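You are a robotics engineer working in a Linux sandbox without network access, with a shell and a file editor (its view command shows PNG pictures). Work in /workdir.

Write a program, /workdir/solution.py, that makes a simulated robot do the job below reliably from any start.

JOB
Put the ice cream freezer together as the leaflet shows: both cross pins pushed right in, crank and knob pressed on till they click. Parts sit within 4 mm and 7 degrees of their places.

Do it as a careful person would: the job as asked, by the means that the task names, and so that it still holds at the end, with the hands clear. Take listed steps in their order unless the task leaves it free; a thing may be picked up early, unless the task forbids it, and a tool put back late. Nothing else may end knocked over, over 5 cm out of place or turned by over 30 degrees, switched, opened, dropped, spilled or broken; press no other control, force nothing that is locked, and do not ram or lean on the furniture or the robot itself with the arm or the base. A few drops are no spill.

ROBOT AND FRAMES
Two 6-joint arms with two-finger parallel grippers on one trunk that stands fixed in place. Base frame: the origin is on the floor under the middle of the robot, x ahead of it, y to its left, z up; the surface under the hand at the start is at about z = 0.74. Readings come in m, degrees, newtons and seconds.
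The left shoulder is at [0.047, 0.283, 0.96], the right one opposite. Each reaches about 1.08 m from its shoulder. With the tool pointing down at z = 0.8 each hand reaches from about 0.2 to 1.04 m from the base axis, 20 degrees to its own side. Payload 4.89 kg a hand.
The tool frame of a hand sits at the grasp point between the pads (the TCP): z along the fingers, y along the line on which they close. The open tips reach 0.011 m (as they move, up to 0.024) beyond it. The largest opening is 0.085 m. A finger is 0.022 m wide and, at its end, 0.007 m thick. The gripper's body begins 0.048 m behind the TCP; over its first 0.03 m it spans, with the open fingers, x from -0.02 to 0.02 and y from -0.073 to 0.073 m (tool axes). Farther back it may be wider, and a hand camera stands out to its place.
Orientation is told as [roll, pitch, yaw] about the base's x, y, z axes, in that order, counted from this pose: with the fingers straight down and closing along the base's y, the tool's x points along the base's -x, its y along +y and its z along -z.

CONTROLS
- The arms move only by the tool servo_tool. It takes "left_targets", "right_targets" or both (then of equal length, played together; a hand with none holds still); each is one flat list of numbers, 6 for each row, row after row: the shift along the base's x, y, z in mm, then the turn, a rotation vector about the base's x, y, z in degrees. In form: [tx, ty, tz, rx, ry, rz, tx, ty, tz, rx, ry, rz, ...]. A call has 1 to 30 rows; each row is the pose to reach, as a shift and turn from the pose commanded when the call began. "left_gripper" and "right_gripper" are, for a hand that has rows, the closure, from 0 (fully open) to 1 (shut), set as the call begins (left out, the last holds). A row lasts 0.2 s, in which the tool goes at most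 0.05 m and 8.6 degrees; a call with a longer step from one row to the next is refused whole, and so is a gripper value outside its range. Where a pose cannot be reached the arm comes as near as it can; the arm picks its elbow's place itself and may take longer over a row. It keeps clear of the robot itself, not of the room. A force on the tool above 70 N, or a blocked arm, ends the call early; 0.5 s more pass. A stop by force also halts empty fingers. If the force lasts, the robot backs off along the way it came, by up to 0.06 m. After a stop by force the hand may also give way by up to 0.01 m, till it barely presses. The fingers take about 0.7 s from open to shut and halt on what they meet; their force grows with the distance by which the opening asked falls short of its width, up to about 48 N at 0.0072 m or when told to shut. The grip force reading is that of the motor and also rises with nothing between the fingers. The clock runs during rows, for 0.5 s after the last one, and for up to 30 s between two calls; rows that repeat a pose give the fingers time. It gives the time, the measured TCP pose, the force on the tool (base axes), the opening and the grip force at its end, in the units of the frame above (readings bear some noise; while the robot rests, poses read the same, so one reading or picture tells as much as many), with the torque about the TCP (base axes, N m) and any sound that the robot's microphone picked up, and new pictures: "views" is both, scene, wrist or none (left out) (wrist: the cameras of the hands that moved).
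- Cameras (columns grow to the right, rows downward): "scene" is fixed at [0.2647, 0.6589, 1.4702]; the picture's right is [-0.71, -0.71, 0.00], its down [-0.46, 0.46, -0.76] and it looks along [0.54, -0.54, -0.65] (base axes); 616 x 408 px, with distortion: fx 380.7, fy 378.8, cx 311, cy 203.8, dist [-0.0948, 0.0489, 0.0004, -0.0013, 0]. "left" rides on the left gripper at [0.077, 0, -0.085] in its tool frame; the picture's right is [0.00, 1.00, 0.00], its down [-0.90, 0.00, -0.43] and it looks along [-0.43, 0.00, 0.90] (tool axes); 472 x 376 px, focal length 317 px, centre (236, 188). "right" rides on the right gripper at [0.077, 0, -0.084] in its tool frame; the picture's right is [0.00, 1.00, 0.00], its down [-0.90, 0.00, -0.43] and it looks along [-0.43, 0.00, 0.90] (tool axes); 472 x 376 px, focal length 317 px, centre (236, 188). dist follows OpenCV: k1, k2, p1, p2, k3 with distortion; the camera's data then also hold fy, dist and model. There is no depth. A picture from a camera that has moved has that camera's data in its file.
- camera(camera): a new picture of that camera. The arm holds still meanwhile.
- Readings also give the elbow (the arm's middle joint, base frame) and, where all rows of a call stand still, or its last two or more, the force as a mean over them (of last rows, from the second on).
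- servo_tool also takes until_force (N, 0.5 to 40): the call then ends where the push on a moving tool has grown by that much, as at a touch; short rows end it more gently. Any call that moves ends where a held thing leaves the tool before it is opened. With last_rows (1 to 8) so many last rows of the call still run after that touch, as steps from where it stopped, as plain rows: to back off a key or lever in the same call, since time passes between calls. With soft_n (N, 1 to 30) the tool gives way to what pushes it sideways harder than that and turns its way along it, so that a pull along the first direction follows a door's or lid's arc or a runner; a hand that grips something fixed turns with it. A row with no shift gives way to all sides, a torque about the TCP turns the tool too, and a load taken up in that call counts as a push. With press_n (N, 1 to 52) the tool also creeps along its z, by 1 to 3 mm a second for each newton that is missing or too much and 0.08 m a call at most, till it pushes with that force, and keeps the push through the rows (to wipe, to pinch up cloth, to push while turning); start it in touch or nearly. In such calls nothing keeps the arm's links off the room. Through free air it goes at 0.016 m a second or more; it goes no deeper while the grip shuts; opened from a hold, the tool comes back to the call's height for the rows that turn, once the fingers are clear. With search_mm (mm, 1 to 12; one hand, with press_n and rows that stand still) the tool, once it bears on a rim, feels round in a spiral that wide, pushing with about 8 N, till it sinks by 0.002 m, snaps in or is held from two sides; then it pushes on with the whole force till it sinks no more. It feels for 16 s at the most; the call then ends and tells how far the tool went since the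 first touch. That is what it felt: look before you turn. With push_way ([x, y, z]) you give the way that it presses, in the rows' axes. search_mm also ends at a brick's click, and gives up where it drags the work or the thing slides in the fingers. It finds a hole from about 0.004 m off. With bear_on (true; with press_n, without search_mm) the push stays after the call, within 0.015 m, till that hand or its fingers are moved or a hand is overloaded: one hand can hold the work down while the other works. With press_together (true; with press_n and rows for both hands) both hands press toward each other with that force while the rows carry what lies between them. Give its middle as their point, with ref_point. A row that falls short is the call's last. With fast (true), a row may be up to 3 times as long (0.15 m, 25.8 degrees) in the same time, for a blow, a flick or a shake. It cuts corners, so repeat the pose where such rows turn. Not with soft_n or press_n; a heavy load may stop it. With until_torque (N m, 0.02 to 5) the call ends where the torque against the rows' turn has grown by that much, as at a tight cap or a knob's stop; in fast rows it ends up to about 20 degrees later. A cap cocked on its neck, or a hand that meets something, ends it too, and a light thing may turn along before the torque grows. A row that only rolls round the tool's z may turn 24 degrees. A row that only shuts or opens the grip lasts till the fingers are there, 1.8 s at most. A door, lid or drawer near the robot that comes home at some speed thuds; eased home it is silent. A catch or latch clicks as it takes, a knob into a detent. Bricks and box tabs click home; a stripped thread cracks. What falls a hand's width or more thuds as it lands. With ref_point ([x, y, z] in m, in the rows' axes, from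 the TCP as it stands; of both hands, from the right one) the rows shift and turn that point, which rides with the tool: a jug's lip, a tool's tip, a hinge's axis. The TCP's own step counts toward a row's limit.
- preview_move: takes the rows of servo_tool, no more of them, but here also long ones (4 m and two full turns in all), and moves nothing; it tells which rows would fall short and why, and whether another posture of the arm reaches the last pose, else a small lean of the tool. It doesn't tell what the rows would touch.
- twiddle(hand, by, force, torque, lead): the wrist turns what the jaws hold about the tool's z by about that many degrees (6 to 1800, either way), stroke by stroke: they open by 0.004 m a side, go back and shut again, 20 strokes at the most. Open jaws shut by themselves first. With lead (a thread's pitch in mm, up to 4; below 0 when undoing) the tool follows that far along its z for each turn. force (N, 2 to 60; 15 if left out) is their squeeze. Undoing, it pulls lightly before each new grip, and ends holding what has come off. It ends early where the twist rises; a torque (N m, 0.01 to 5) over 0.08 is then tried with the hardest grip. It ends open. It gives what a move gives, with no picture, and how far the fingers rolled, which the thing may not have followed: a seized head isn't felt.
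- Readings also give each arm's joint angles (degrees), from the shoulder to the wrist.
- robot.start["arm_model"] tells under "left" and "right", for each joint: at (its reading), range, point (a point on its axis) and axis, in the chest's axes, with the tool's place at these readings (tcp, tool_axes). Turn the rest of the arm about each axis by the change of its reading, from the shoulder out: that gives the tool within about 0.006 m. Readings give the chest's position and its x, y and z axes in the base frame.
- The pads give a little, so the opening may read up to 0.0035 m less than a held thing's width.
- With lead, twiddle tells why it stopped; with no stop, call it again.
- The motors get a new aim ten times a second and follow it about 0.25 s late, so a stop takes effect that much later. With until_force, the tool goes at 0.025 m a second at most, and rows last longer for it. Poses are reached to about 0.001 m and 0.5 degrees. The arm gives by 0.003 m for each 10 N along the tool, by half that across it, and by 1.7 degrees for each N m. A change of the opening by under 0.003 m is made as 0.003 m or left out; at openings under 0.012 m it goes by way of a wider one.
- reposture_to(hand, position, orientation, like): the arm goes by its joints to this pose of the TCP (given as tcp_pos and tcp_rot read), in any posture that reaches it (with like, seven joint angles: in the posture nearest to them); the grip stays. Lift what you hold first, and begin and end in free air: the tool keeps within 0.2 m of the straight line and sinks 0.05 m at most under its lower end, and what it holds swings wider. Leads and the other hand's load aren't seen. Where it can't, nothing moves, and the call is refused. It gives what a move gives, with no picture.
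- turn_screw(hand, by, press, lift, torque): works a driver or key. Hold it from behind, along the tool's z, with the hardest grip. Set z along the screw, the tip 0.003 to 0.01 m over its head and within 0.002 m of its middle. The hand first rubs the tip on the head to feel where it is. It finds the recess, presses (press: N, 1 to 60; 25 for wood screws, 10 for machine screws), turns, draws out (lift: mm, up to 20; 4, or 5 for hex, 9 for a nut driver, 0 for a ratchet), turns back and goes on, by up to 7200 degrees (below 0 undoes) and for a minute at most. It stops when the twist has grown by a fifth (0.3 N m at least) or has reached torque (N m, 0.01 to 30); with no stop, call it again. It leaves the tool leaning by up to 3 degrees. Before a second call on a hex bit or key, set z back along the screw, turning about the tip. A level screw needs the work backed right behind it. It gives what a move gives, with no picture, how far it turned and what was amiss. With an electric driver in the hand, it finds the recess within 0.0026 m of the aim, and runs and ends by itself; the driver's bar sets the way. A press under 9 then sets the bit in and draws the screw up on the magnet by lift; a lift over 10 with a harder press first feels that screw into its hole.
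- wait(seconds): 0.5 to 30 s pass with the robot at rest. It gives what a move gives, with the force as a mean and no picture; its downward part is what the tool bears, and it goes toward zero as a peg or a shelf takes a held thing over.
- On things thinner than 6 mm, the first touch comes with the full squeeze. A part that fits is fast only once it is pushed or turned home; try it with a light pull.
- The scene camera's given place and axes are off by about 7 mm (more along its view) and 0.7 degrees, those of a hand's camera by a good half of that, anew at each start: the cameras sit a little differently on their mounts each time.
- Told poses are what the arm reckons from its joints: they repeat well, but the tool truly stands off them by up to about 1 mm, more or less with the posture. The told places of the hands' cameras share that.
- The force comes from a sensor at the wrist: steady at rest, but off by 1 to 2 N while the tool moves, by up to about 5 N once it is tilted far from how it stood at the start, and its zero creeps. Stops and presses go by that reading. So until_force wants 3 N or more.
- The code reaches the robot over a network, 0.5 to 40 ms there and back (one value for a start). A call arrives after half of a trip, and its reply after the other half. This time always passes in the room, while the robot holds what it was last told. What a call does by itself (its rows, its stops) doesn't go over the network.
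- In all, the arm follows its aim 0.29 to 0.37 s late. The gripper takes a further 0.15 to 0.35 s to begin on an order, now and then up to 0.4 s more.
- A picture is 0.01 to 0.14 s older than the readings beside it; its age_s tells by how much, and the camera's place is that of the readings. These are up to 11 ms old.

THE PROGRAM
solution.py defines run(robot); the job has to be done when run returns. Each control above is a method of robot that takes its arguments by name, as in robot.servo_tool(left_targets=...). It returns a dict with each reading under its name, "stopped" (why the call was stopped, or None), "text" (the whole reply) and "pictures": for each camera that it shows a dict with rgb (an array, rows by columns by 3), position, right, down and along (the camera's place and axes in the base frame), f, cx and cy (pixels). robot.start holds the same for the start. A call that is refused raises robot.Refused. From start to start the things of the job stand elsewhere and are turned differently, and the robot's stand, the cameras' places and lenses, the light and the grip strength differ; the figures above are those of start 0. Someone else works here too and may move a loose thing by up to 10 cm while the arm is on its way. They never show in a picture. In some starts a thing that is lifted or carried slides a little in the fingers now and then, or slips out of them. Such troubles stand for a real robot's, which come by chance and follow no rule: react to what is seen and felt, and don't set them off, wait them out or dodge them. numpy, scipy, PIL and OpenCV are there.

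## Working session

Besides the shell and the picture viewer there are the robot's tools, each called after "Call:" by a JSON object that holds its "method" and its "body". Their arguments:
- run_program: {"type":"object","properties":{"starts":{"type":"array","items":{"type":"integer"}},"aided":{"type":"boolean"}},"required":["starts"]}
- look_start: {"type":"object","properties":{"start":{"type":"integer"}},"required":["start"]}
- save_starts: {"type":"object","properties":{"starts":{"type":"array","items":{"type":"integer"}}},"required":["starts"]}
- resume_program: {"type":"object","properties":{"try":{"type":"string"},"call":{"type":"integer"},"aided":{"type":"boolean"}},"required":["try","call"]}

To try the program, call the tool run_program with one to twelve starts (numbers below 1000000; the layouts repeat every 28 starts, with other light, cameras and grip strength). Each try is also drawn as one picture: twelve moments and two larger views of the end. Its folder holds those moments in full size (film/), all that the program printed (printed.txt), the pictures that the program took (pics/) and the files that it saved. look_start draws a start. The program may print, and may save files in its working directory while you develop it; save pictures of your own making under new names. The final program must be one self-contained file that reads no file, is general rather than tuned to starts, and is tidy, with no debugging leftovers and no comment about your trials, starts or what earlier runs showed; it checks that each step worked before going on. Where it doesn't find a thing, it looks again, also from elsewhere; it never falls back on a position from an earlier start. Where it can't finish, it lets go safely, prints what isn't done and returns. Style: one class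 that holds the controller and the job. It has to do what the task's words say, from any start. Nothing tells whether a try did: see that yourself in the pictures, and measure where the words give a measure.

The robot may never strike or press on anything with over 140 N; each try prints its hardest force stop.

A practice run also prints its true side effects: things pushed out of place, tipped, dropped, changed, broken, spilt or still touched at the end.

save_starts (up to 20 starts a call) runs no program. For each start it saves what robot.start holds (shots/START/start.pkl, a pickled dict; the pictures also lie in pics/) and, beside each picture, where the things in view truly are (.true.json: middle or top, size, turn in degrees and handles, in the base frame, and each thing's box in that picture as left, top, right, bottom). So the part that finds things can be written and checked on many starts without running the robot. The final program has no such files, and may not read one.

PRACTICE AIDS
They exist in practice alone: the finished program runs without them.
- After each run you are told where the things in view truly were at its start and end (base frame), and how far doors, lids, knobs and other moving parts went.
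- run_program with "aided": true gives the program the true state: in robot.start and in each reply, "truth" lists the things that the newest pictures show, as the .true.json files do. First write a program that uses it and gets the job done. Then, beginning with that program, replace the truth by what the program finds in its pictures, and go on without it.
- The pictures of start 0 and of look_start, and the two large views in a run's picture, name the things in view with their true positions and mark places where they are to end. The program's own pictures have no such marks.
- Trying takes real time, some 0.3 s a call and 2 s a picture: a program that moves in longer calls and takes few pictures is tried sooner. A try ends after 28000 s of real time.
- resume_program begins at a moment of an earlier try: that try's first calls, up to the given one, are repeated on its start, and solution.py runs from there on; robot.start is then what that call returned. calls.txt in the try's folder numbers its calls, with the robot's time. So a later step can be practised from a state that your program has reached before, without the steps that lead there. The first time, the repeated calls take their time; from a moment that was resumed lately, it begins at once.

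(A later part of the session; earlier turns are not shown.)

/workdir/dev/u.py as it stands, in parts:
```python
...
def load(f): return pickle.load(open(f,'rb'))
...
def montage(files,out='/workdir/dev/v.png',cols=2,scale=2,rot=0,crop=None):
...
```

```bash
cd /workdir; cat dev/tab.py; python3 dev/tab.py; tail -20 runs/012_start1/calls.txt; tail -30 runs/012_start1/printed.txt; ls runs/012_start1 start0 start0/pics
```

```text
import json,pickle,numpy as np
from PIL import Image
for s in range(28):
    T={}
    for c in ['scene','right','left']:
        for t in json.load(open(f'shots/{s}/pics/000_{c}.true.json'))['things']:
            T[(t['name'],tuple(t['centre']))]=t
    d=pickle.load(open(f'shots/{s}/start.pkl','rb'))
    print('---',s,d['left_tcp_pos'],d['right_tcp_pos'],d['pictures']['scene']['position'],d['pictures']['scene']['f'],d['pictures']['left']['f'],d['pictures']['left']['rgb'].shape,d['chest position'])
    print('   '+' | '.join(f"{t['name'].split()[-1]} {t['centre'][0]:.2f},{t['centre'][1]:.2f},{t['centre'][2]:.3f} y{t['yaw']:.0f}"+(f" t{t['tilt']}" if t['tilt'] else '') for t in T.values()))
    if s==0: S={k[0]:t['size'] for k,t in T.items()}
    for k,t in T.items():
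        if S.get(k[0])!=t['size']: print('    SIZE',k[0],t['size'])
for k in range(3):
    ims=[Image.open(f'shots/{s}/pics/000_scene.png') for s in range(k*9,min(28,k*9+9))]
    M=Image.new('RGB',(616*3,408*3))
    for i,im in enumerate(ims): M.paste(im,((i%3)*616,(i//3)*408))
    M.save(f'dev/m{k}.png')
--- 0 [0.5045, 0.244, 1.1365] [0.6647, -0.2021, 1.0495] [0.2647 0.6589 1.4702] 380.7 316.8 (376, 472, 3) [-0.0001, 0.0001, 0.9601]
   tub 1.03,0.15,0.828 y56 | can 0.71,0.32,0.798 y-132 | dasher 0.76,0.12,0.831 y-166 | paddle 0.91,0.38,0.804 y-80 | paddle 0.96,0.39,0.804 y-80 | lid 0.67,0.47,0.756 y10 | frame 0.92,-0.14,0.752 y-99 | pin 0.69,-0.10,0.748 y-168 | pin 0.81,-0.06,0.748 y111 | crank 0.84,-0.24,0.752 y97 t87 | knob 0.78,-0.32,0.753 y3 t84
--- 1 [0.5911, 0.1556, 1.0596] [0.626, -0.3759, 1.127] [0.039  0.7229 2.3113] 499.1 316.8 (376, 472, 3) [0.0, 0.0, 0.9599]
   tub 0.77,0.01,0.828 y12 | can 0.86,0.21,0.798 y177 | dasher 0.96,0.14,0.831 y101 | paddle 0.81,0.36,0.804 y-59 | paddle 0.86,0.39,0.804 y-59 | lid 0.68,0.34,0.756 y-36 | frame 0.88,-0.32,0.752 y-102 | pin 0.66,-0.15,0.748 y80 | pin 0.70,-0.22,0.748 y127 | crank 0.78,-0.16,0.752 y-109 t87 | knob 0.74,-0.39,0.753 y-130 t84
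--- 2 [0.5229, 0.2007, 1.0981] [0.6209, -0.3502, 1.0537] [0.5655 0.6823 1.6028] 377.8 316.8 (376, 472, 3) [0.0001, -0.0, 0.9601]
   tub 0.78,-0.04,0.828 y5 | can 0.69,0.14,0.798 y-18 | dasher 0.99,0.06,0.831 y-3 | paddle 0.83,0.33,0.804 y-84 | paddle 0.89,0.34,0.804 y-84 | lid 0.72,0.35,0.756 y112 | frame 0.85,-0.39,0.752 y7 | pin 0.74,-0.18,0.748 y-64 | pin 0.64,-0.20,0.748 y61 | crank 0.87,-0.27,0.756 y-109 | knob 0.67,-0.33,0.753 y172 t84
--- 3 [0.5424, 0.1417, 1.1294] [0.621, -0.3857, 1.1038] [ 0.5806 -0.3522  1.8496] 453.6 316.8 (376, 472, 3) [-0.0, 0.0001, 0.96]
   tub 0.93,0.03,0.828 y-4 | can 0.70,0.29,0.798 y78 | dasher 0.73,0.10,0.831 y29 | paddle 0.86,0.32,0.804 y-79 | paddle 0.91,0.33,0.804 y-79 | lid 0.94,0.20,0.756 y-74 | frame 0.94,-0.38,0.752 y69 | pin 0.68,-0.09,0.748 y-163 | pin 0.79,-0.26,0.748 y-93 | crank 0.93,-0.20,0.752 y140 t87 | knob 0.72,-0.35,0.753 y-76 t84
--- 4 [0.7064, 0.3689, 1.0339] [0.497, -0.2593, 1.0824] [ 0.5097 -0.7205  1.4667] 413.3 316.8 (376, 472, 3) [-0.0, -0.0, 0.96]
   tub 0.76,0.04,0.828 y91 | can 0.72,0.25,0.798 y1 | dasher 0.93,0.23,0.831 y160 | paddle 0.92,0.35,0.804 y-82 | paddle 0.97,0.36,0.804 y-82 | lid 0.76,0.45,0.756 y64 | frame 0.86,-0.33,0.752 y83 | pin 0.74,-0.11,0.748 y-88 | pin 0.75,-0.17,0.748 y169 | crank 0.83,-0.16,0.752 y138 t87 | knob 0.69,-0.28,0.753 y-84 t84 | holder 0.95,0.36,0.758 y-82
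    SIZE paddle holder [0.06, 0.1, 0.036]
--- 5 [0.5499, 0.2513, 1.0699] [0.6576, -0.2942, 1.0613] [0.5657 0.715  1.5604] 349.5 316.8 (376, 472, 3) [-0.0, -0.0002, 0.9601]
   tub 0.76,-0.01,0.828 y-128 | can 0.73,0.20,0.798 y116 | dasher 0.96,0.20,0.831 y70 | paddle 0.90,0.33,0.804 y-102 | paddle 0.95,0.32,0.804 y-102 | lid 0.73,0.43,0.756 y-33 | frame 0.91,-0.32,0.752 y102 | pin 0.66,-0.19,0.748 y122 | pin 0.75,-0.26,0.748 y-109 | crank 0.83,-0.20,0.756 y-93 | knob 0.76,-0.36,0.753 y153 t84
--- 6 [0.5223, 0.2028, 1.089] [0.6429, -0.3178, 1.0827] [0.4613 0.415  1.691 ] 371.5 316.8 (376, 472, 3) [-0.0, -0.0001, 0.9602]
   tub 0.84,0.05,0.828 y16 | can 0.77,0.23,0.798 y11 | dasher 1.00,0.30,0.831 y-149 | paddle 0.84,0.34,0.804 y-99 | paddle 0.90,0.33,0.804 y-99 | lid 0.71,0.35,0.756 y-74 | frame 0.82,-0.40,0.752 y-84 | pin 0.69,-0.13,0.748 y-138 | pin 0.75,-0.29,0.748 y4 | crank 0.80,-0.18,0.752 y122 t87 | knob 0.70,-0.36,0.753 y-103 t84
--- 7 [0.553, 0.0919, 1.0804] [0.4733, -0.3935, 1.0547] [ 0.4387 -0.6984  1.7344] 354.5 316.8 (376, 472, 3) [0.0001, -0.0, 0.96]
   tub 0.84,-0.11,0.828 y77 | can 0.63,-0.03,0.798 y153 | dasher 0.87,0.09,0.831 y-98 | paddle 0.88,0.24,0.804 y-95 | paddle 0.94,0.23,0.804 y-95 | lid 0.69,0.19,0.756 y-133 | frame 0.69,-0.56,0.752 y-71 | pin 0.69,-0.18,0.748 y168 | pin 0.71,-0.29,0.748 y31 | crank 0.72,-0.40,0.752 y2 t87 | knob 0.63,-0.42,0.753 y40 t84
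--- 8 [0.6433, 0.3509, 1.0595] [0.5717, -0.2186, 1.0521] [ 0.5801 -0.4713  1.741 ] 416.9 316.8 (376, 472, 3) [0.0, -0.0001, 0.96]
   tub 0.86,0.05,0.828 y-82 | can 0.73,0.28,0.798 y-5 | dasher 0.87,0.30,0.831 y-8 | paddle 0.95,0.40,0.804 y-102 | paddle 1.01,0.39,0.804 y-102 | lid 0.78,0.52,0.756 y-112 | frame 0.73,-0.23,0.752 y-178 | pin 0.66,0.02,0.748 y25 | pin 0.72,-0.15,0.748 y-31 | crank 0.86,-0.13,0.752 y2 t87 | knob 0.83,-0.34,0.753 y-20 t84
--- 9 [0.582, 0.2808, 1.0539] [0.5739, -0.2157, 1.0697] [0.2892 1.5008 1.7902] 499.1 316.8 (376, 472, 3) [0.0, 0.0, 0.9601]
   tub 0.83,-0.00,0.828 y178 | can 0.77,0.27,0.798 y5 | dasher 0.87,0.16,0.831 y154 | paddle 0.87,0.30,0.804 y-118 | paddle 0.92,0.27,0.804 y-118 | lid 0.77,0.47,0.756 y-152 | frame 0.93,-0.21,0.752 y-83 | pin 0.66,-0.05,0.748 y12 | pin 0.68,-0.12,0.748 y108 | crank 0.81,-0.21,0.756 y-105 | knob 0.69,-0.23,0.753 y120 t84 | holder 0.89,0.28,0.758 y-118
    SIZE paddle holder [0.06, 0.1, 0.036]
--- 10 [0.6821, 0.417, 1.0735] [0.5437, -0.1351, 1.1081] [ 0.1729 -0.8441  2.3116] 499.1 316.8 (376, 472, 3) [0.0001, 0.0, 0.96]
   tub 0.78,0.10,0.828 y40 | can 1.00,0.14,0.798 y-92 | dasher 0.98,0.34,0.831 y-156 | paddle 0.82,0.46,0.804 y-95 | paddle 0.88,0.46,0.804 y-95 | lid 0.70,0.50,0.756 y94 | frame 0.92,-0.17,0.752 y-92 | pin 0.76,-0.09,0.748 y87 | pin 0.67,-0.10,0.748 y-82 | crank 0.85,-0.12,0.752 y-89 t87 | knob 0.72,-0.29,0.753 y67 t84 | holder 0.85,0.46,0.758 y-95
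    SIZE paddle holder [0.06, 0.1, 0.036]
--- 11 [0.5139, 0.2246, 1.1076] [0.5293, -0.1835, 1.1335] [ 0.645  -0.7001  1.548 ] 328.9 316.8 (376, 472, 3) [0.0001, -0.0001, 0.9599]
   tub 0.92,0.17,0.828 y162 | can 0.71,0.17,0.798 y145 | dasher 1.00,0.37,0.831 y119 | paddle 0.76,0.38,0.804 y-77 | paddle 0.82,0.39,0.804 y-77 | lid 0.81,0.51,0.756 y160 | frame 0.79,-0.37,0.752 y158 | pin 0.73,0.03,0.748 y84 | pin 0.73,-0.05,0.748 y-93 | crank 0.79,-0.13,0.752 y156 t87 | knob 0.70,-0.23,0.762 y-62
--- 12 [0.5676, 0.2265, 1.0385] [0.4825, -0.2837, 1.1066] [ 0.5813 -0.5901  1.7098] 390.8 316.8 (376, 472, 3) [-0.0001, -0.0001, 0.9601]
   tub 0.96,0.07,0.828 y105 | can 0.70,0.04,0.798 y81 | dasher 0.78,-0.07,0.831 y-51 | paddle 0.90,0.33,0.804 y-75 | paddle 0.95,0.34,0.804 y-75 | lid 0.77,0.19,0.756 y-81 | frame 0.80,-0.36,0.752 y-7 | pin 0.79,0.00,0.748 y95 | pin 0.74,-0.28,0.748 y91 | crank 0.85,-0.23,0.752 y-33 t87 | knob 0.66,-0.36,0.753 y27 t84
--- 13 [0.5907, 0.1245, 1.0926] [0.5834, -0.2632, 1.0349] [ 0.6254 -0.7773  1.6141] 380.8 316.8 (376, 472, 3) [-0.0002, 0.0001, 0.9599]
   tub 0.86,-0.07,0.828 y3 | can 0.64,0.08,0.798 y32 | dasher 0.89,0.34,0.831 y-51 | paddle 0.83,0.09,0.804 y-57 | paddle 0.88,0.12,0.804 y-57 | lid 0.73,0.32,0.756 y-84 | frame 0.89,-0.38,0.752 y-101 | pin 0.69,-0.14,0.748 y-150 | pin 0.73,-0.24,0.748 y136 | crank 0.82,-0.28,0.756 y-91 | knob 0.75,-0.37,0.753 y-39 t84 | holder 0.86,0.10,0.758 y-57
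    SIZE paddle holder [0.06, 0.1, 0.036]
--- 14 [0.6448, 0.3101, 1.0538] [0.5952, -0.1678, 1.0735] [0.0845 0.7811 1.9506] 499.1 316.8 (376, 472, 3) [-0.0, -0.0001, 0.9599]
   tub 0.78,0.07,0.828 y-179 | can 0.69,0.23,0.798 y-113 | dasher 0.75,0.51,0.831 y117 | paddle 0.88,0.38,0.804 y-99 | paddle 0.94,0.37,0.804 y-99 | lid 0.94,0.23,0.756 y-12 | frame 0.88,-0.19,0.752 y-93 | pin 0.69,-0.07,0.748 y100 | pin 0.69,-0.15,0.748 y-63 | crank 0.76,-0.24,0.752 y-51 t87 | knob 0.67,-0.30,0.753 y168 t84 | holder 0.91,0.38,0.758 y-99
    SIZE paddle holder [0.06, 0.1, 0.036]
--- 15 [0.536, 0.1633, 1.1225] [0.5177, -0.2989, 1.0983] [ 0.6204 -0.8353  1.5241] 427.9 316.8 (376, 472, 3) [-0.0, -0.0, 0.9602]
   tub 0.84,0.02,0.828 y-85 | can 0.72,0.21,0.798 y-89 | dasher 1.00,0.11,0.831 y-154 | paddle 0.85,0.31,0.804 y-112 | paddle 0.91,0.29,0.804 y-112 | lid 0.68,0.35,0.756 y-178 | frame 0.91,-0.30,0.752 y67 | pin 0.67,-0.02,0.748 y-122 | pin 0.66,-0.19,0.748 y99 | crank 0.78,-0.15,0.752 y167 t87 | knob 0.77,-0.29,0.762 y-97
--- 16 [0.6401, 0.266, 1.0376] [0.5638, -0.322, 1.0804] [ 0.5122 -0.4984  1.6621] 479.0 316.8 (376, 472, 3) [0.0001, -0.0, 0.9601]
   tub 0.74,0.07,0.828 y-58 | can 0.68,0.26,0.798 y18 | dasher 0.94,0.08,0.831 y-91 | paddle 0.80,0.29,0.804 y-67 | paddle 0.85,0.32,0.804 y-67 | lid 0.66,0.49,0.756 y70 | frame 0.93,-0.18,0.752 y89 | pin 0.68,-0.18,0.748 y14 | pin 0.75,-0.19,0.748 y169 | crank 0.85,-0.17,0.752 y76 t87 | knob 0.78,-0.30,0.753 y-26 t84 | holder 0.82,0.30,0.758 y-67
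    SIZE paddle holder [0.06, 0.1, 0.036]
--- 17 [0.5255, 0.1956, 1.1272] [0.5658, -0.2126, 1.0558] [ 0.602  -0.5243  1.6978] 409.7 316.8 (376, 472, 3) [0.0001, 0.0001, 0.9599]
   tub 0.75,0.14,0.828 y149 | can 0.73,0.35,0.798 y72 | dasher 0.68,-0.09,0.831 y-20 | paddle 0.84,0.37,0.804 y-90 | paddle 0.89,0.37,0.804 y-90 | lid 0.99,0.15,0.756 y-21 | frame 0.87,-0.11,0.752 y171 | pin 0.82,-0.04,0.748 y-77 | pin 0.68,-0.26,0.748 y-163 | crank 0.79,-0.29,0.752 y12 t87 | knob 0.86,-0.39,0.753 y-105 t84
--- 18 [0.5363, 0.1612, 1.1203] [0.6695, -0.3654, 1.0825] [ 0.2133 -0.6671  1.3853] 499.1 316.8 (376, 472, 3) [-0.0, -0.0001, 0.9599]
   tub 0.78,-0.03,0.828 y175 | can 0.68,0.17,0.798 y21 | dasher 0.83,0.22,0.831 y-148 | paddle 0.95,0.25,0.804 y-87 | paddle 1.00,0.25,0.804 y-87 | lid 0.73,0.33,0.756 y-5 | frame 0.82,-0.40,0.752 y124 | pin 0.70,-0.17,0.748 y-86 | pin 0.71,-0.24,0.748 y-171 | crank 0.84,-0.18,0.752 y-24 t87 | knob 0.69,-0.36,0.753 y61 t84
--- 19 [0.5936, 0.3112, 1.1053] [0.5831, -0.2631, 1.1184] [ 0.6087 -1.053   1.668 ] 455.2 316.8 (376, 472, 3) [-0.0001, 0.0002, 0.96]
   tub 0.88,0.11,0.828 y-2 | can 0.67,0.00,0.798 y-34 | dasher 0.91,0.52,0.831 y35 | paddle 0.94,0.33,0.804 y-97 | paddle 1.00,0.32,0.804 y-97 | lid 0.70,0.15,0.756 y104 | frame 0.84,-0.39,0.752 y-153 | pin 0.70,-0.11,0.748 y-54 | pin 0.83,-0.22,0.748 y104 | crank 0.84,-0.10,0.756 y-64 | knob 0.65,-0.28,0.753 y89 t84
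--- 20 [0.3936, 0.6042, 1.085] [0.6054, -0.3472, 1.055] [ 0.7286 -0.8168  1.5827] 442.4 316.8 (376, 472, 3) [0.0, 0.0001, 0.9601]
   tub 0.84,0.00,0.828 y-113 | can 0.69,0.24,0.798 y-137 | dasher 0.87,0.20,0.831 y-32 | paddle 0.95,0.31,0.804 y-63 | paddle 1.00,0.33,0.804 y-63 | lid 0.70,0.39,0.756 y-122 | frame 0.92,-0.29,0.752 y-86 | pin 0.68,-0.07,0.748 y-176 | pin 0.66,-0.15,0.748 y-79 | crank 0.83,-0.26,0.752 y-86 t87 | knob 0.66,-0.29,0.753 y17 t84
--- 21 [0.5271, 0.1926, 1.0689] [0.6112, -0.3021, 1.1151] [0.4406 0.644  1.7191] 354.7 316.8 (376, 472, 3) [0.0001, -0.0002, 0.9602]
   tub 0.84,0.06,0.828 y-68 | can 0.87,0.30,0.798 y-33 | dasher 0.99,0.28,0.831 y-122 | paddle 0.81,0.40,0.804 y-84 | paddle 0.86,0.41,0.804 y-84 | lid 0.75,0.56,0.756 y45 | frame 0.93,-0.28,0.752 y-14 | pin 0.67,-0.08,0.748 y-88 | pin 0.67,-0.14,0.748 y-115 | crank 0.81,-0.16,0.752 y135 t87 | knob 0.74,-0.30,0.753 y88 t84
--- 22 [0.626, 0.2173, 1.056] [0.6288, -0.3646, 1.0892] [ 0.586  -0.1524  1.8404] 436.8 316.8 (376, 472, 3) [-0.0001, 0.0, 0.9601]
   tub 0.79,-0.02,0.828 y-161 | can 0.68,0.18,0.798 y-156 | dasher 1.00,0.14,0.831 y59 | paddle 0.83,0.31,0.804 y-62 | paddle 0.88,0.33,0.804 y-62 | lid 1.05,0.27,0.756 y84 | frame 0.90,-0.39,0.752 y4 | pin 0.77,-0.29,0.748 y-170 | pin 0.78,-0.21,0.748 y163 | crank 0.88,-0.22,0.756 y-125 | knob 0.70,-0.23,0.753 y102 t84 | holder 0.85,0.32,0.758 y-62
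    SIZE paddle holder [0.06, 0.1, 0.036]
--- 23 [0.4053, 0.5849, 1.0879] [0.57, -0.2517, 1.0736] [0.3716 0.7733 1.6582] 481.5 316.8 (376, 472, 3) [-0.0001, 0.0001, 0.9599]
   tub 0.84,-0.03,0.828 y-85 | can 0.74,0.18,0.798 y-176 | dasher 0.90,0.15,0.831 y-117 | paddle 0.81,0.29,0.804 y-87 | paddle 0.87,0.29,0.804 y-87 | lid 0.68,0.34,0.756 y160 | frame 0.92,-0.27,0.752 y-89 | pin 0.70,-0.02,0.748 y168 | pin 0.75,-0.24,0.748 y-13 | crank 0.82,-0.27,0.752 y97 t87 | knob 0.74,-0.40,0.753 y72 t84
--- 24 [0.6052, 0.2637, 1.0677] [0.6429, -0.354, 1.0685] [0.4147 0.7805 1.431 ] 425.3 316.8 (376, 472, 3) [0.0001, -0.0, 0.9599]
   tub 0.83,0.04,0.828 y-89 | can 0.78,0.23,0.798 y15 | dasher 0.96,0.24,0.831 y83 | paddle 0.83,0.36,0.804 y-65 | paddle 0.88,0.38,0.804 y-65 | lid 0.72,0.40,0.756 y-176 | frame 0.93,-0.26,0.752 y110 | pin 0.65,-0.14,0.748 y163 | pin 0.70,-0.26,0.748 y-70 | crank 0.78,-0.16,0.752 y176 t87 | knob 0.78,-0.42,0.753 y42 t84 | holder 0.86,0.37,0.758 y-65
    SIZE paddle holder [0.06, 0.1, 0.036]
--- 25 [0.5362, 0.1621, 1.1019] [0.5415, -0.3675, 1.1148] [ 0.5903 -0.9452  1.4126] 377.8 316.8 (376, 472, 3) [-0.0001, -0.0001, 0.9599]
   tub 0.80,-0.06,0.828 y-94 | can 1.05,0.13,0.798 y-22 | dasher 0.77,0.11,0.831 y-159 | paddle 0.88,0.26,0.804 y-89 | paddle 0.94,0.26,0.804 y-89 | lid 0.70,0.31,0.756 y-61 | frame 0.87,-0.50,0.752 y75 | pin 0.69,-0.23,0.748 y96 | pin 0.69,-0.29,0.748 y-15 | crank 0.79,-0.27,0.752 y-132 t87 | knob 0.76,-0.35,0.753 y-9 t84
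--- 26 [0.5369, 0.1612, 1.0773] [0.4967, -0.2596, 1.1188] [ 0.5462 -0.6473  1.6301] 411.6 316.8 (376, 472, 3) [0.0, -0.0003, 0.9598]
   tub 0.86,-0.02,0.828 y-101 | can 0.68,0.03,0.798 y31 | dasher 0.95,0.16,0.831 y90 | paddle 0.89,0.28,0.804 y-81 | paddle 0.94,0.29,0.804 y-81 | lid 0.79,0.34,0.756 y11 | frame 0.93,-0.34,0.752 y-84 | pin 0.63,-0.12,0.748 y142 | pin 0.79,-0.27,0.748 y-102 | crank 0.78,-0.37,0.752 y-45 t87 | knob 0.68,-0.25,0.753 y-61 t84
--- 27 [0.544, 0.1357, 1.0844] [0.5103, -0.2307, 1.1339] [ 0.2778 -1.0255  1.6344] 499.1 316.8 (376, 472, 3) [-0.0001, 0.0001, 0.9601]
   tub 0.83,-0.03,0.828 y-91 | can 0.67,0.03,0.798 y-152 | dasher 0.81,0.22,0.831 y136 | paddle 0.87,0.36,0.804 y-88 | paddle 0.92,0.36,0.804 y-88 | lid 0.69,0.28,0.756 y55 | frame 0.82,-0.39,0.752 y-82 | pin 0.68,-0.19,0.748 y78 | pin 0.72,-0.28,0.748 y-133 | crank 0.89,-0.21,0.752 y-173 t87 | knob 0.65,-0.34,0.753 y118 t84
126 237.4 s servo_tool
127 237.4 s camera
128 239.6 s servo_tool
129 241.1 s servo_tool
130 241.2 s camera
131 244.8 s servo_tool
132 244.9 s camera
133 247.4 s servo_tool
134 249.5 s servo_tool
135 251.6 s servo_tool
136 253.8 s servo_tool
137 255.9 s servo_tool
138 258.0 s servo_tool
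139 260.1 s servo_tool
140 262.3 s servo_tool
141 264.8 s servo_tool
142 266.3 s servo_tool
143 266.4 s camera
144 270.3 s servo_tool
145 270.4 s camera
      pin {'centre': [0.751, -0.093, 0.906], 'yaw': -90.0, 'tilt': 2, 'foot_top_z': [0.897, 0.915]}
      pin2 {'centre': [0.71, 0.086, 0.907], 'yaw': -90.0, 'tilt': 0, 'foot_top_z': [0.899, 0.915]}
  in -38.6 [-0.36, 0.11, -0.38]
  in -35.3 [-2.74, -3.0, 0.33]
  in -31.1 [-1.28, -2.9, -0.61]
  in -29.2 [-1.79, -4.9, 0.1]
  in -26.2 [-1.48, -3.26, -0.58]
  in -23.0 [-2.14, -4.32, -1.25]
  in -19.7 [-0.91, -2.54, -0.55]
  in -17.2 [-1.39, -3.06, -0.12]
  in -13.8 [-1.03, -1.89, -1.09]
  in -11.2 [-1.46, -0.13, -2.81]
  in -8.3 [-0.57, -0.08, -1.01]
  in -4.8 [-0.74, 0.33, -1.61]
  in -1.6 [-0.28, -0.51, -0.69]
  in 0.7 [-1.01, 0.01, -2.24]
      pin {'centre': [0.748, -0.091, 0.906], 'yaw': -91.0, 'tilt': 2, 'foot_top_z': [0.897, 0.915]}
      pin2 {'centre': [0.751, 0.085, 0.906], 'yaw': -90.0, 'tilt': 0, 'foot_top_z': [0.898, 0.915]}
      tub {'centre': [0.762, -0.003, 0.828], 'yaw': -91.0, 'tilt': 0, 'foot_top_z': [0.74, 0.916]}
down 247.4 None [0.7433, 0.0848, 0.9162] [0.1, -0.2, 90.1] F [-0.4, -0.1, 0.7] T [0.01, -0.05, 0.01] w 0.085 0.0 {}
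  pinch 0.078 249.5 None [0.7444, 0.085, 0.9164] [0.0, 0.5, 90.0] F [2.0, -0.9, 0.6] T [0.01, -0.11, -0.05] w 0.0781 1.8 {}
  pinch 0.074 251.6 None [0.7452, 0.0855, 0.9165] [-0.1, -0.2, 90.0] F [0.6, 0.0, 0.6] T [-0.01, -0.1, -0.01] w 0.0745 0.7 {}
  pinch 0.07 253.8 None [0.7469, 0.0854, 0.9157] [-0.1, -0.2, 89.9] F [1.0, 0.3, 0.5] T [-0.03, -0.03, 0.01] w 0.0706 0.7 {}
  pinch 0.066 255.9 None [0.7491, 0.0854, 0.9159] [0.2, 0.2, 90.0] F [0.1, 0.0, -0.1] T [-0.03, 0.02, -0.01] w 0.0662 0.0 {}
  pinch 0.062 258.0 None [0.7515, 0.0852, 0.9161] [-0.1, -0.2, 89.9] F [-0.2, 0.1, 0.2] T [-0.02, -0.03, -0.01] w 0.0623 0.1 {}
  pinch 0.058 260.1 None [0.7517, 0.0855, 0.9167] [0.3, 0.1, 89.8] F [-4.2, -0.6, 0.9] T [0.0, -0.16, -0.09] w 0.0608 10.5 {}
  pinch 0.05 262.3 None [0.7515, 0.0856, 0.917] [-0.1, 0.1, 90.2] F [-6.8, 1.3, 3.2] T [-0.07, 0.09, -0.45] w 0.0608 47.8 {}
      pin {'centre': [0.749, -0.091, 0.906], 'yaw': -88.0, 'tilt': 13, 'foot_top_z': [0.895, 0.917]}
      pin2 {'centre': [0.749, 0.086, 0.906], 'yaw': -90.0, 'tilt': 3, 'foot_top_z': [0.896, 0.915]}
      tub {'centre': [0.761, -0.002, 0.828], 'yaw': -90.0, 'tilt': 0, 'foot_top_z': [0.74, 0.916]}
runs/012_start1:
asm_0_45.pkl
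asm_0_45.png
calls.txt
film
film.png
pics
pin_in0.pkl
pin_in0.png
pin_in1.pkl
pin_in1.png
pin_over0.pkl
pin_over0.png
pin_over1.pkl
pin_over1.png
pin_pinch0.pkl
pin_pinch0.png
pin_pinch1.pkl
pin_pinch1.png
printed.txt
solution.py

start0:
pics

start0/pics:
000_left.json
000_left.png
000_right.json
000_right.png
000_scene.json
000_scene.png
```

```bash
cd /workdir; cat shots/1/pics/000_scene.true.json 2>/dev/null | head -c 5000; ls shots/1 shots/1/pics; cat runs/010_start1/calls.txt | cut -c1-200 | tail -60
```

```text
{"time_s": 0.0, "things": [{"name": "ice cream freezer tub", "centre": [0.774, 0.009, 0.828], "size": [0.208, 0.175, 0.176], "yaw": 12.0, "tilt": 0, "foot_top_z": [0.74, 0.916], "box": [271, 177, 320, 234]}, {"name": "cream can", "centre": [0.862, 0.207, 0.798], "size": [0.078, 0.078, 0.116], "yaw": 177.0, "tilt": 0, "foot_top_z": [0.74, 0.856], "box": [231, 213, 256, 249]}, {"name": "freezer dasher", "centre": [0.964, 0.137, 0.831], "size": [0.068, 0.068, 0.182], "yaw": 101.0, "tilt": 0, "foot_top_z": [0.74, 0.922], "box": [232, 182, 250, 216]}, {"name": "beech paddle", "centre": [0.813, 0.362, 0.804], "size": [0.014, 0.006, 0.1], "yaw": -59.0, "tilt": 0, "foot_top_z": [0.754, 0.854], "box": [216, 257, 222, 272]}, {"name": "beech paddle", "centre": [0.861, 0.39, 0.804], "size": [0.014, 0.006, 0.1], "yaw": -59.0, "tilt": 0, "foot_top_z": [0.754, 0.854], "box": [200, 254, 207, 269]}, {"name": "can lid", "centre": [0.681, 0.336, 0.756], "size": [0.085, 0.085, 0.032], "yaw": -36.0, "tilt": 0, "foot_top_z": [0.74, 0.772], "box": [239, 282, 266, 306]}, {"name": "crank frame", "centre": [0.884, -0.317, 0.752], "size": [0.198, 0.046, 0.024], "yaw": -102.0, "tilt": 0, "foot_top_z": [0.74, 0.764], "box": [323, 144, 358, 167]}, {"name": "cross pin", "centre": [0.663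, -0.154, 0.748], "size": [0.017, 0.058, 0.017], "yaw": 80.0, "tilt": 0, "foot_top_z": [0.74, 0.757]}, {"name": "cross pin", "centre": [0.697, -0.223, 0.748], "size": [0.017, 0.058, 0.017], "yaw": 127.0, "tilt": 0, "foot_top_z": [0.74, 0.757], "box": [349, 193, 364, 197]}, {"name": "freezer crank", "centre": [0.775, -0.163, 0.752], "size": [0.09, 0.026, 0.033], "yaw": -109.0, "tilt": 87, "foot_top_z": [0.738, 0.767]}, {"name": "crank knob", "centre": [0.742, -0.388, 0.753], "size": [0.028, 0.028, 0.045], "yaw": -130.0, "tilt": 84, "foot_top_z": [0.737, 0.769], "box": [369, 162, 381, 169]}]}shots/1:
pics
start.pkl

shots/1/pics:
000_left.json
000_left.png
000_left.true.json
000_right.json
000_right.png
000_right.true.json
000_scene.json
000_scene.png
000_scene.true.json
52 100.1 s servo_tool
53 100.1 s camera
54 102.5 s servo_tool
55 105.8 s servo_tool
56 107.1 s servo_tool
57 107.1 s camera
58 110.0 s servo_tool
59 110.0 s camera
60 112.5 s servo_tool
61 114.0 s servo_tool
62 114.0 s camera
63 114.2 s camera
64 118.1 s servo_tool
65 119.8 s servo_tool
66 121.2 s servo_tool
67 123.5 s servo_tool
68 125.8 s servo_tool
69 125.8 s camera
70 130.0 s servo_tool
71 131.5 s servo_tool
72 132.9 s servo_tool
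73 132.9 s camera
74 134.3 s servo_tool
75 134.3 s camera
76 136.6 s servo_tool
77 138.1 s servo_tool
78 138.2 s camera
79 138.3 s camera
80 142.1 s servo_tool
81 143.8 s servo_tool
82 145.1 s servo_tool
83 147.4 s servo_tool
84 149.8 s servo_tool
85 153.5 s servo_tool
86 154.8 s servo_tool
87 156.2 s servo_tool
88 156.2 s camera
89 160.8 s servo_tool
90 163.1 s servo_tool
91 164.8 s servo_tool
92 164.9 s camera
93 168.8 s servo_tool
94 173.8 s servo_tool
95 175.3 s servo_tool
96 176.6 s servo_tool
97 178.9 s servo_tool
98 181.3 s servo_tool
99 185.0 s servo_tool
100 186.3 s servo_tool
101 187.7 s servo_tool
102 187.7 s camera
103 190.8 s servo_tool
104 192.9 s servo_tool
105 194.4 s servo_tool
106 194.5 s camera
107 198.4 s servo_tool
108 198.5 s camera
109 201.3 s servo_tool
110 201.3 s camera
111 204.0 s servo_tool
```

View /workdir/runs/012_start1/film.png

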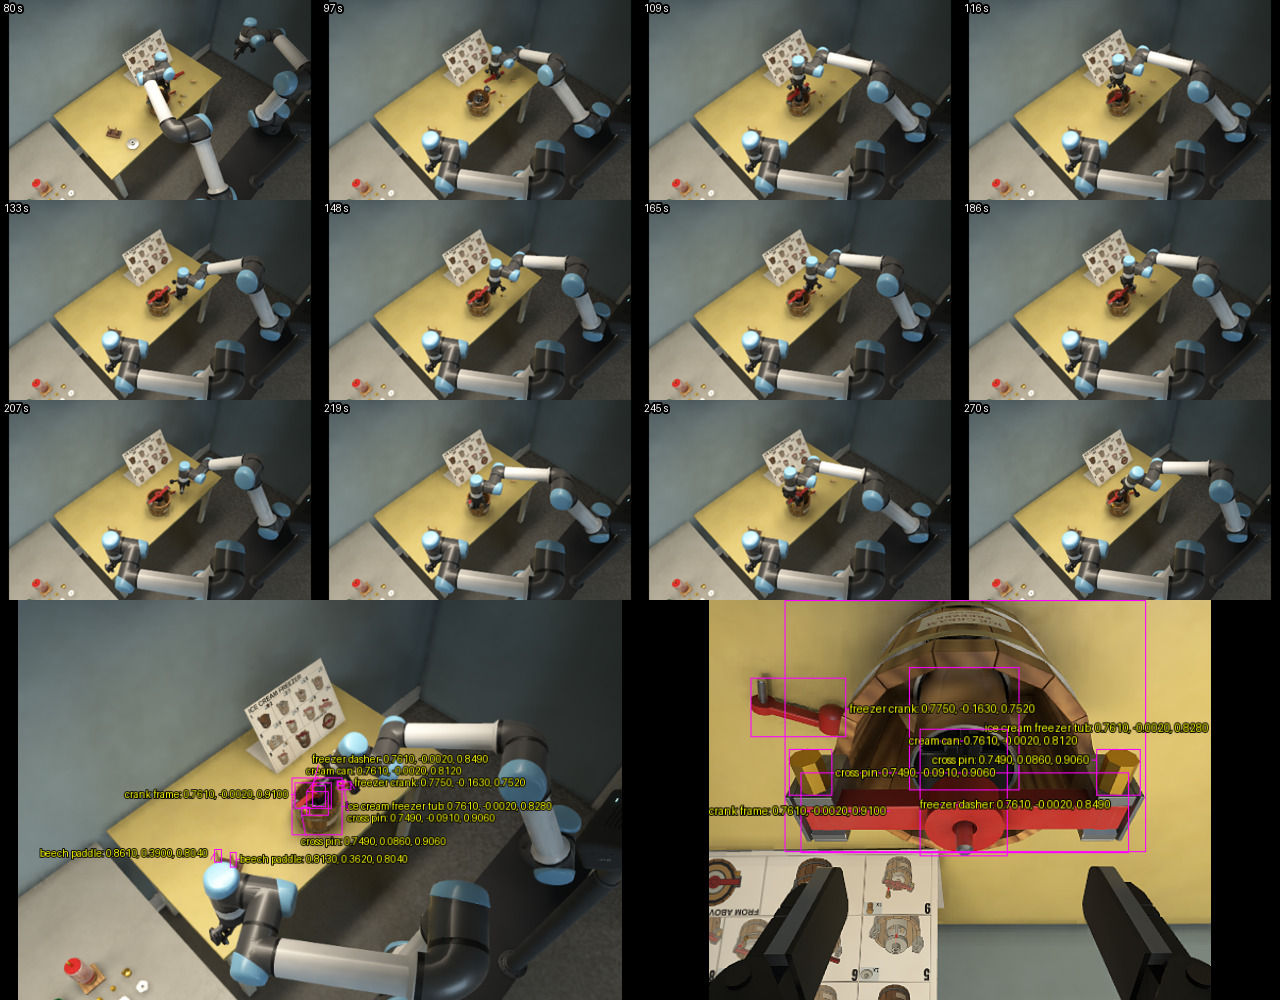

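View /workdir/start0/pics/000_scene.png

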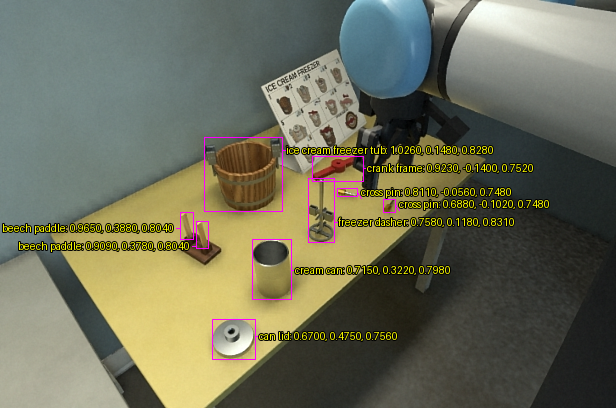

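```bash
cd /workdir; ls runs/007_start3 runs/006_start3 | grep png | tr '\n' ' '; cd dev; python3 -c "
from u import *
import glob
f=sorted(glob.glob('../runs/00[67]_start3/crank*.png')+glob.glob('../runs/00[67]_start3/knob*.png')); print(f)
montage(f,cols=4,scale=2,rot=180,crop=(126,100,346,276))
import pickle
cal,obj,dims=pickle.load(open('joint.pkl','rb'))
for n in dims: print(n,{q:round(float(v),1) for q,v in dims[n].items()})
for o in obj: print(o,obj[o][2],Rot.from_matrix(obj[o][1]).as_euler('xyz',degrees=True))
"
```

```text
can_0_0.png can_0_25.png can_0_55.png crank_-90_40.png crank_0_0.png crank_0_25.png crank_0_50.png crank_90_40.png dasher_-90_25.png dasher_0_0.png dasher_0_25.png dasher_90_25.png dasherlow_-45_60.png dasherlow_0_60.png dasherlow_45_60.png film.png frame_-90_40.png frame_0_0.png frame_0_25.png frame_0_50.png frame_90_40.png knob_-90_40.png knob_0_0.png knob_0_25.png knob_0_50.png knob_90_40.png lid_-90_25.png lid_0_0.png paddle_-90_25.png paddle_-90_55.png paddle_0_0.png paddle_0_25.png pin2_-90_40.png pin2_0_0.png pin2_0_25.png pin2_0_50.png pin2_90_40.png pin_-90_40.png pin_0_0.png pin_0_25.png pin_0_50.png pin_90_40.png tub_-60_25.png tub_-90_45.png tub_0_0.png tub_0_25.png tub_0_50.png tub_60_25.png can_0_0.png can_0_25.png can_0_55.png crank_-150_0.png crank_-60_35.png crank_0_50.png crank_50_60.png crank_60_25.png dasher_-150_5.png dasher_-90_25.png dasher_0_25.png dasher_0_5.png dasherlow_-15_60.png dasherlow_-60_60.png dasherlow_30_70.png film.png frame_-150_0.png frame_-60_35.png frame_0_20.png frame_0_50.png frame_50_60.png frame_60_25.png knob_-150_0.png knob_-60_35.png knob_0_20.png knob_0_50.png knob_50_60.png knob_60_25.png lid_-45_35.png lid_-60_65.png lid_0_30.png lug_30_60.png lug_86_45.png lug_86_70.png paddle_-90_25.png paddle_-90_55.png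 paddle_0_25.png paddle_10_70.png tub_0_50.png tubr_86_70.png ['../runs/006_start3/crank_-90_40.png', '../runs/006_start3/crank_0_0.png', '../runs/006_start3/crank_0_25.png', '../runs/006_start3/crank_0_50.png', '../runs/006_start3/crank_90_40.png', '../runs/006_start3/knob_-90_40.png', '../runs/006_start3/knob_0_0.png', '../runs/006_start3/knob_0_25.png', '../runs/006_start3/knob_0_50.png', '../runs/006_start3/knob_90_40.png', '../runs/007_start3/crank_-150_0.png', '../runs/007_start3/crank_-60_35.png', '../runs/007_start3/crank_0_50.png', '../runs/007_start3/crank_50_60.png', '../runs/007_start3/crank_60_25.png', '../runs/007_start3/knob_-150_0.png', '../runs/007_start3/knob_-60_35.png', '../runs/007_start3/knob_0_20.png', '../runs/007_start3/knob_0_50.png', '../runs/007_start3/knob_50_60.png', '../runs/007_start3/knob_60_25.png']
tub {'ro': 89.1, 'rb': 77.7, 'h': 135.2, 't': 10.0, 'fl': 15.1, 'ri': 43.2, 'rr': 43.2, 'rh': 25.3, 'x0': 77.1, 'x1': 99.3, 'x2': 104.0, 'yo': 20.5, 'yi': 13.2, 'zf': 157.0, 'zt': 176.0, 'ze': 150.2, 'hx': 88.4, 'hz': 166.5, 'hs': 3.2, 'z0': 136.1, 'b0': 20.6, 'b1': 34.6, 'b2': 101.6, 'b3': 114.7, 'bt': 0.6, 'sx': 92.4, 'sy': 12.1, 'sz': 101.8}
can {'r': 39.0, 'ri': 35.9, 'h': 116.0, 'fl': 4.6}
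dasher {'r': 34.0, 'ri': 28.8, 't': 4.5, 'b': 4.9, 's': 4.9, 'h': 182.0, 'st': 3.6, 'hc': 177.2, 'x0': 12.9, 'x1': 33.5, 'y': 6.4, 'z0': 60.4, 'z1': 83.8, 'xi0': 15.5, 'xi1': 31.0, 'yi': 4.2, 'ab': 3.0, 'a0': 68.5, 'a1': 79.4}
lid {'r': 42.5, 't': 12.5, 's': 14.8, 'h': 32.0, 'b': 5.1, 'bc': 7.2}
frame {'l': 99.0, 'w': 10.7, 't': 15.5, 'r': 23.9, 'h': 24.0, 'b': 5.2, 'bc': 7.4, 'hx': 88.1, 'hz': 8.0, 'hs': 3.8}
pin {'r': 9.0, 'l': 19.8, 's': 2.7, 'sl': 34.6, 'tl': 38.0, 'tr': 0.9}
crank {'r': 12.7, 'h': 19.6, 'b': 5.4, 'bc': 5.1, 'w': 6.0, 't': 8.6, 'L': 65.7, 're': 10.9, 'te': 9.0, 's': 3.8, 'ph': 33.0}
knob {'r': 10.5, 'z1': 21.5, 'r2': 11.9, 'z2': 32.8, 'r3': 11.0, 'z3': 45.3, 'r4': 10.9, 'h': 45.0, 'b': 4.7, 'bc': 5.2}
holder {'x': 29.1, 'y': 50.0, 't': 13.7, 'd': 28.1, 'sx': 12.6, 'sy': 8.5, 'sz': 35.4, 'px': 6.7, 'py': 2.7, 'pz': 114.0}
tub [0.9314 0.0335 0.74  ] [-0.     -0.0001 -4.1451]
can [0.7012 0.2955 0.74  ] [ 0. -0. 78.]
dasher [0.7274 0.0988 0.74  ] [ 0.      0.     28.6612]
lid [0.9408 0.1977 0.74  ] [ -0.   0. -74.]
frame [ 0.938  -0.3801  0.74  ] [-0.     -0.     68.6566]
holder [0.8844 0.3295 0.74  ] [  0.      -0.     -79.2421]
pin [ 0.6771 -0.0824  0.7485] [ -0.      0.    -72.515]
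pin2 [ 0.7764 -0.2547  0.7485] [-0.     -0.     -2.9711]
crank [ 0.9393 -0.2348  0.7532] [ 87.4693   1.2069 140.6997]
knob [ 0.7146 -0.3254  0.7489] [ 43.4006  85.009  -34.9702]
```

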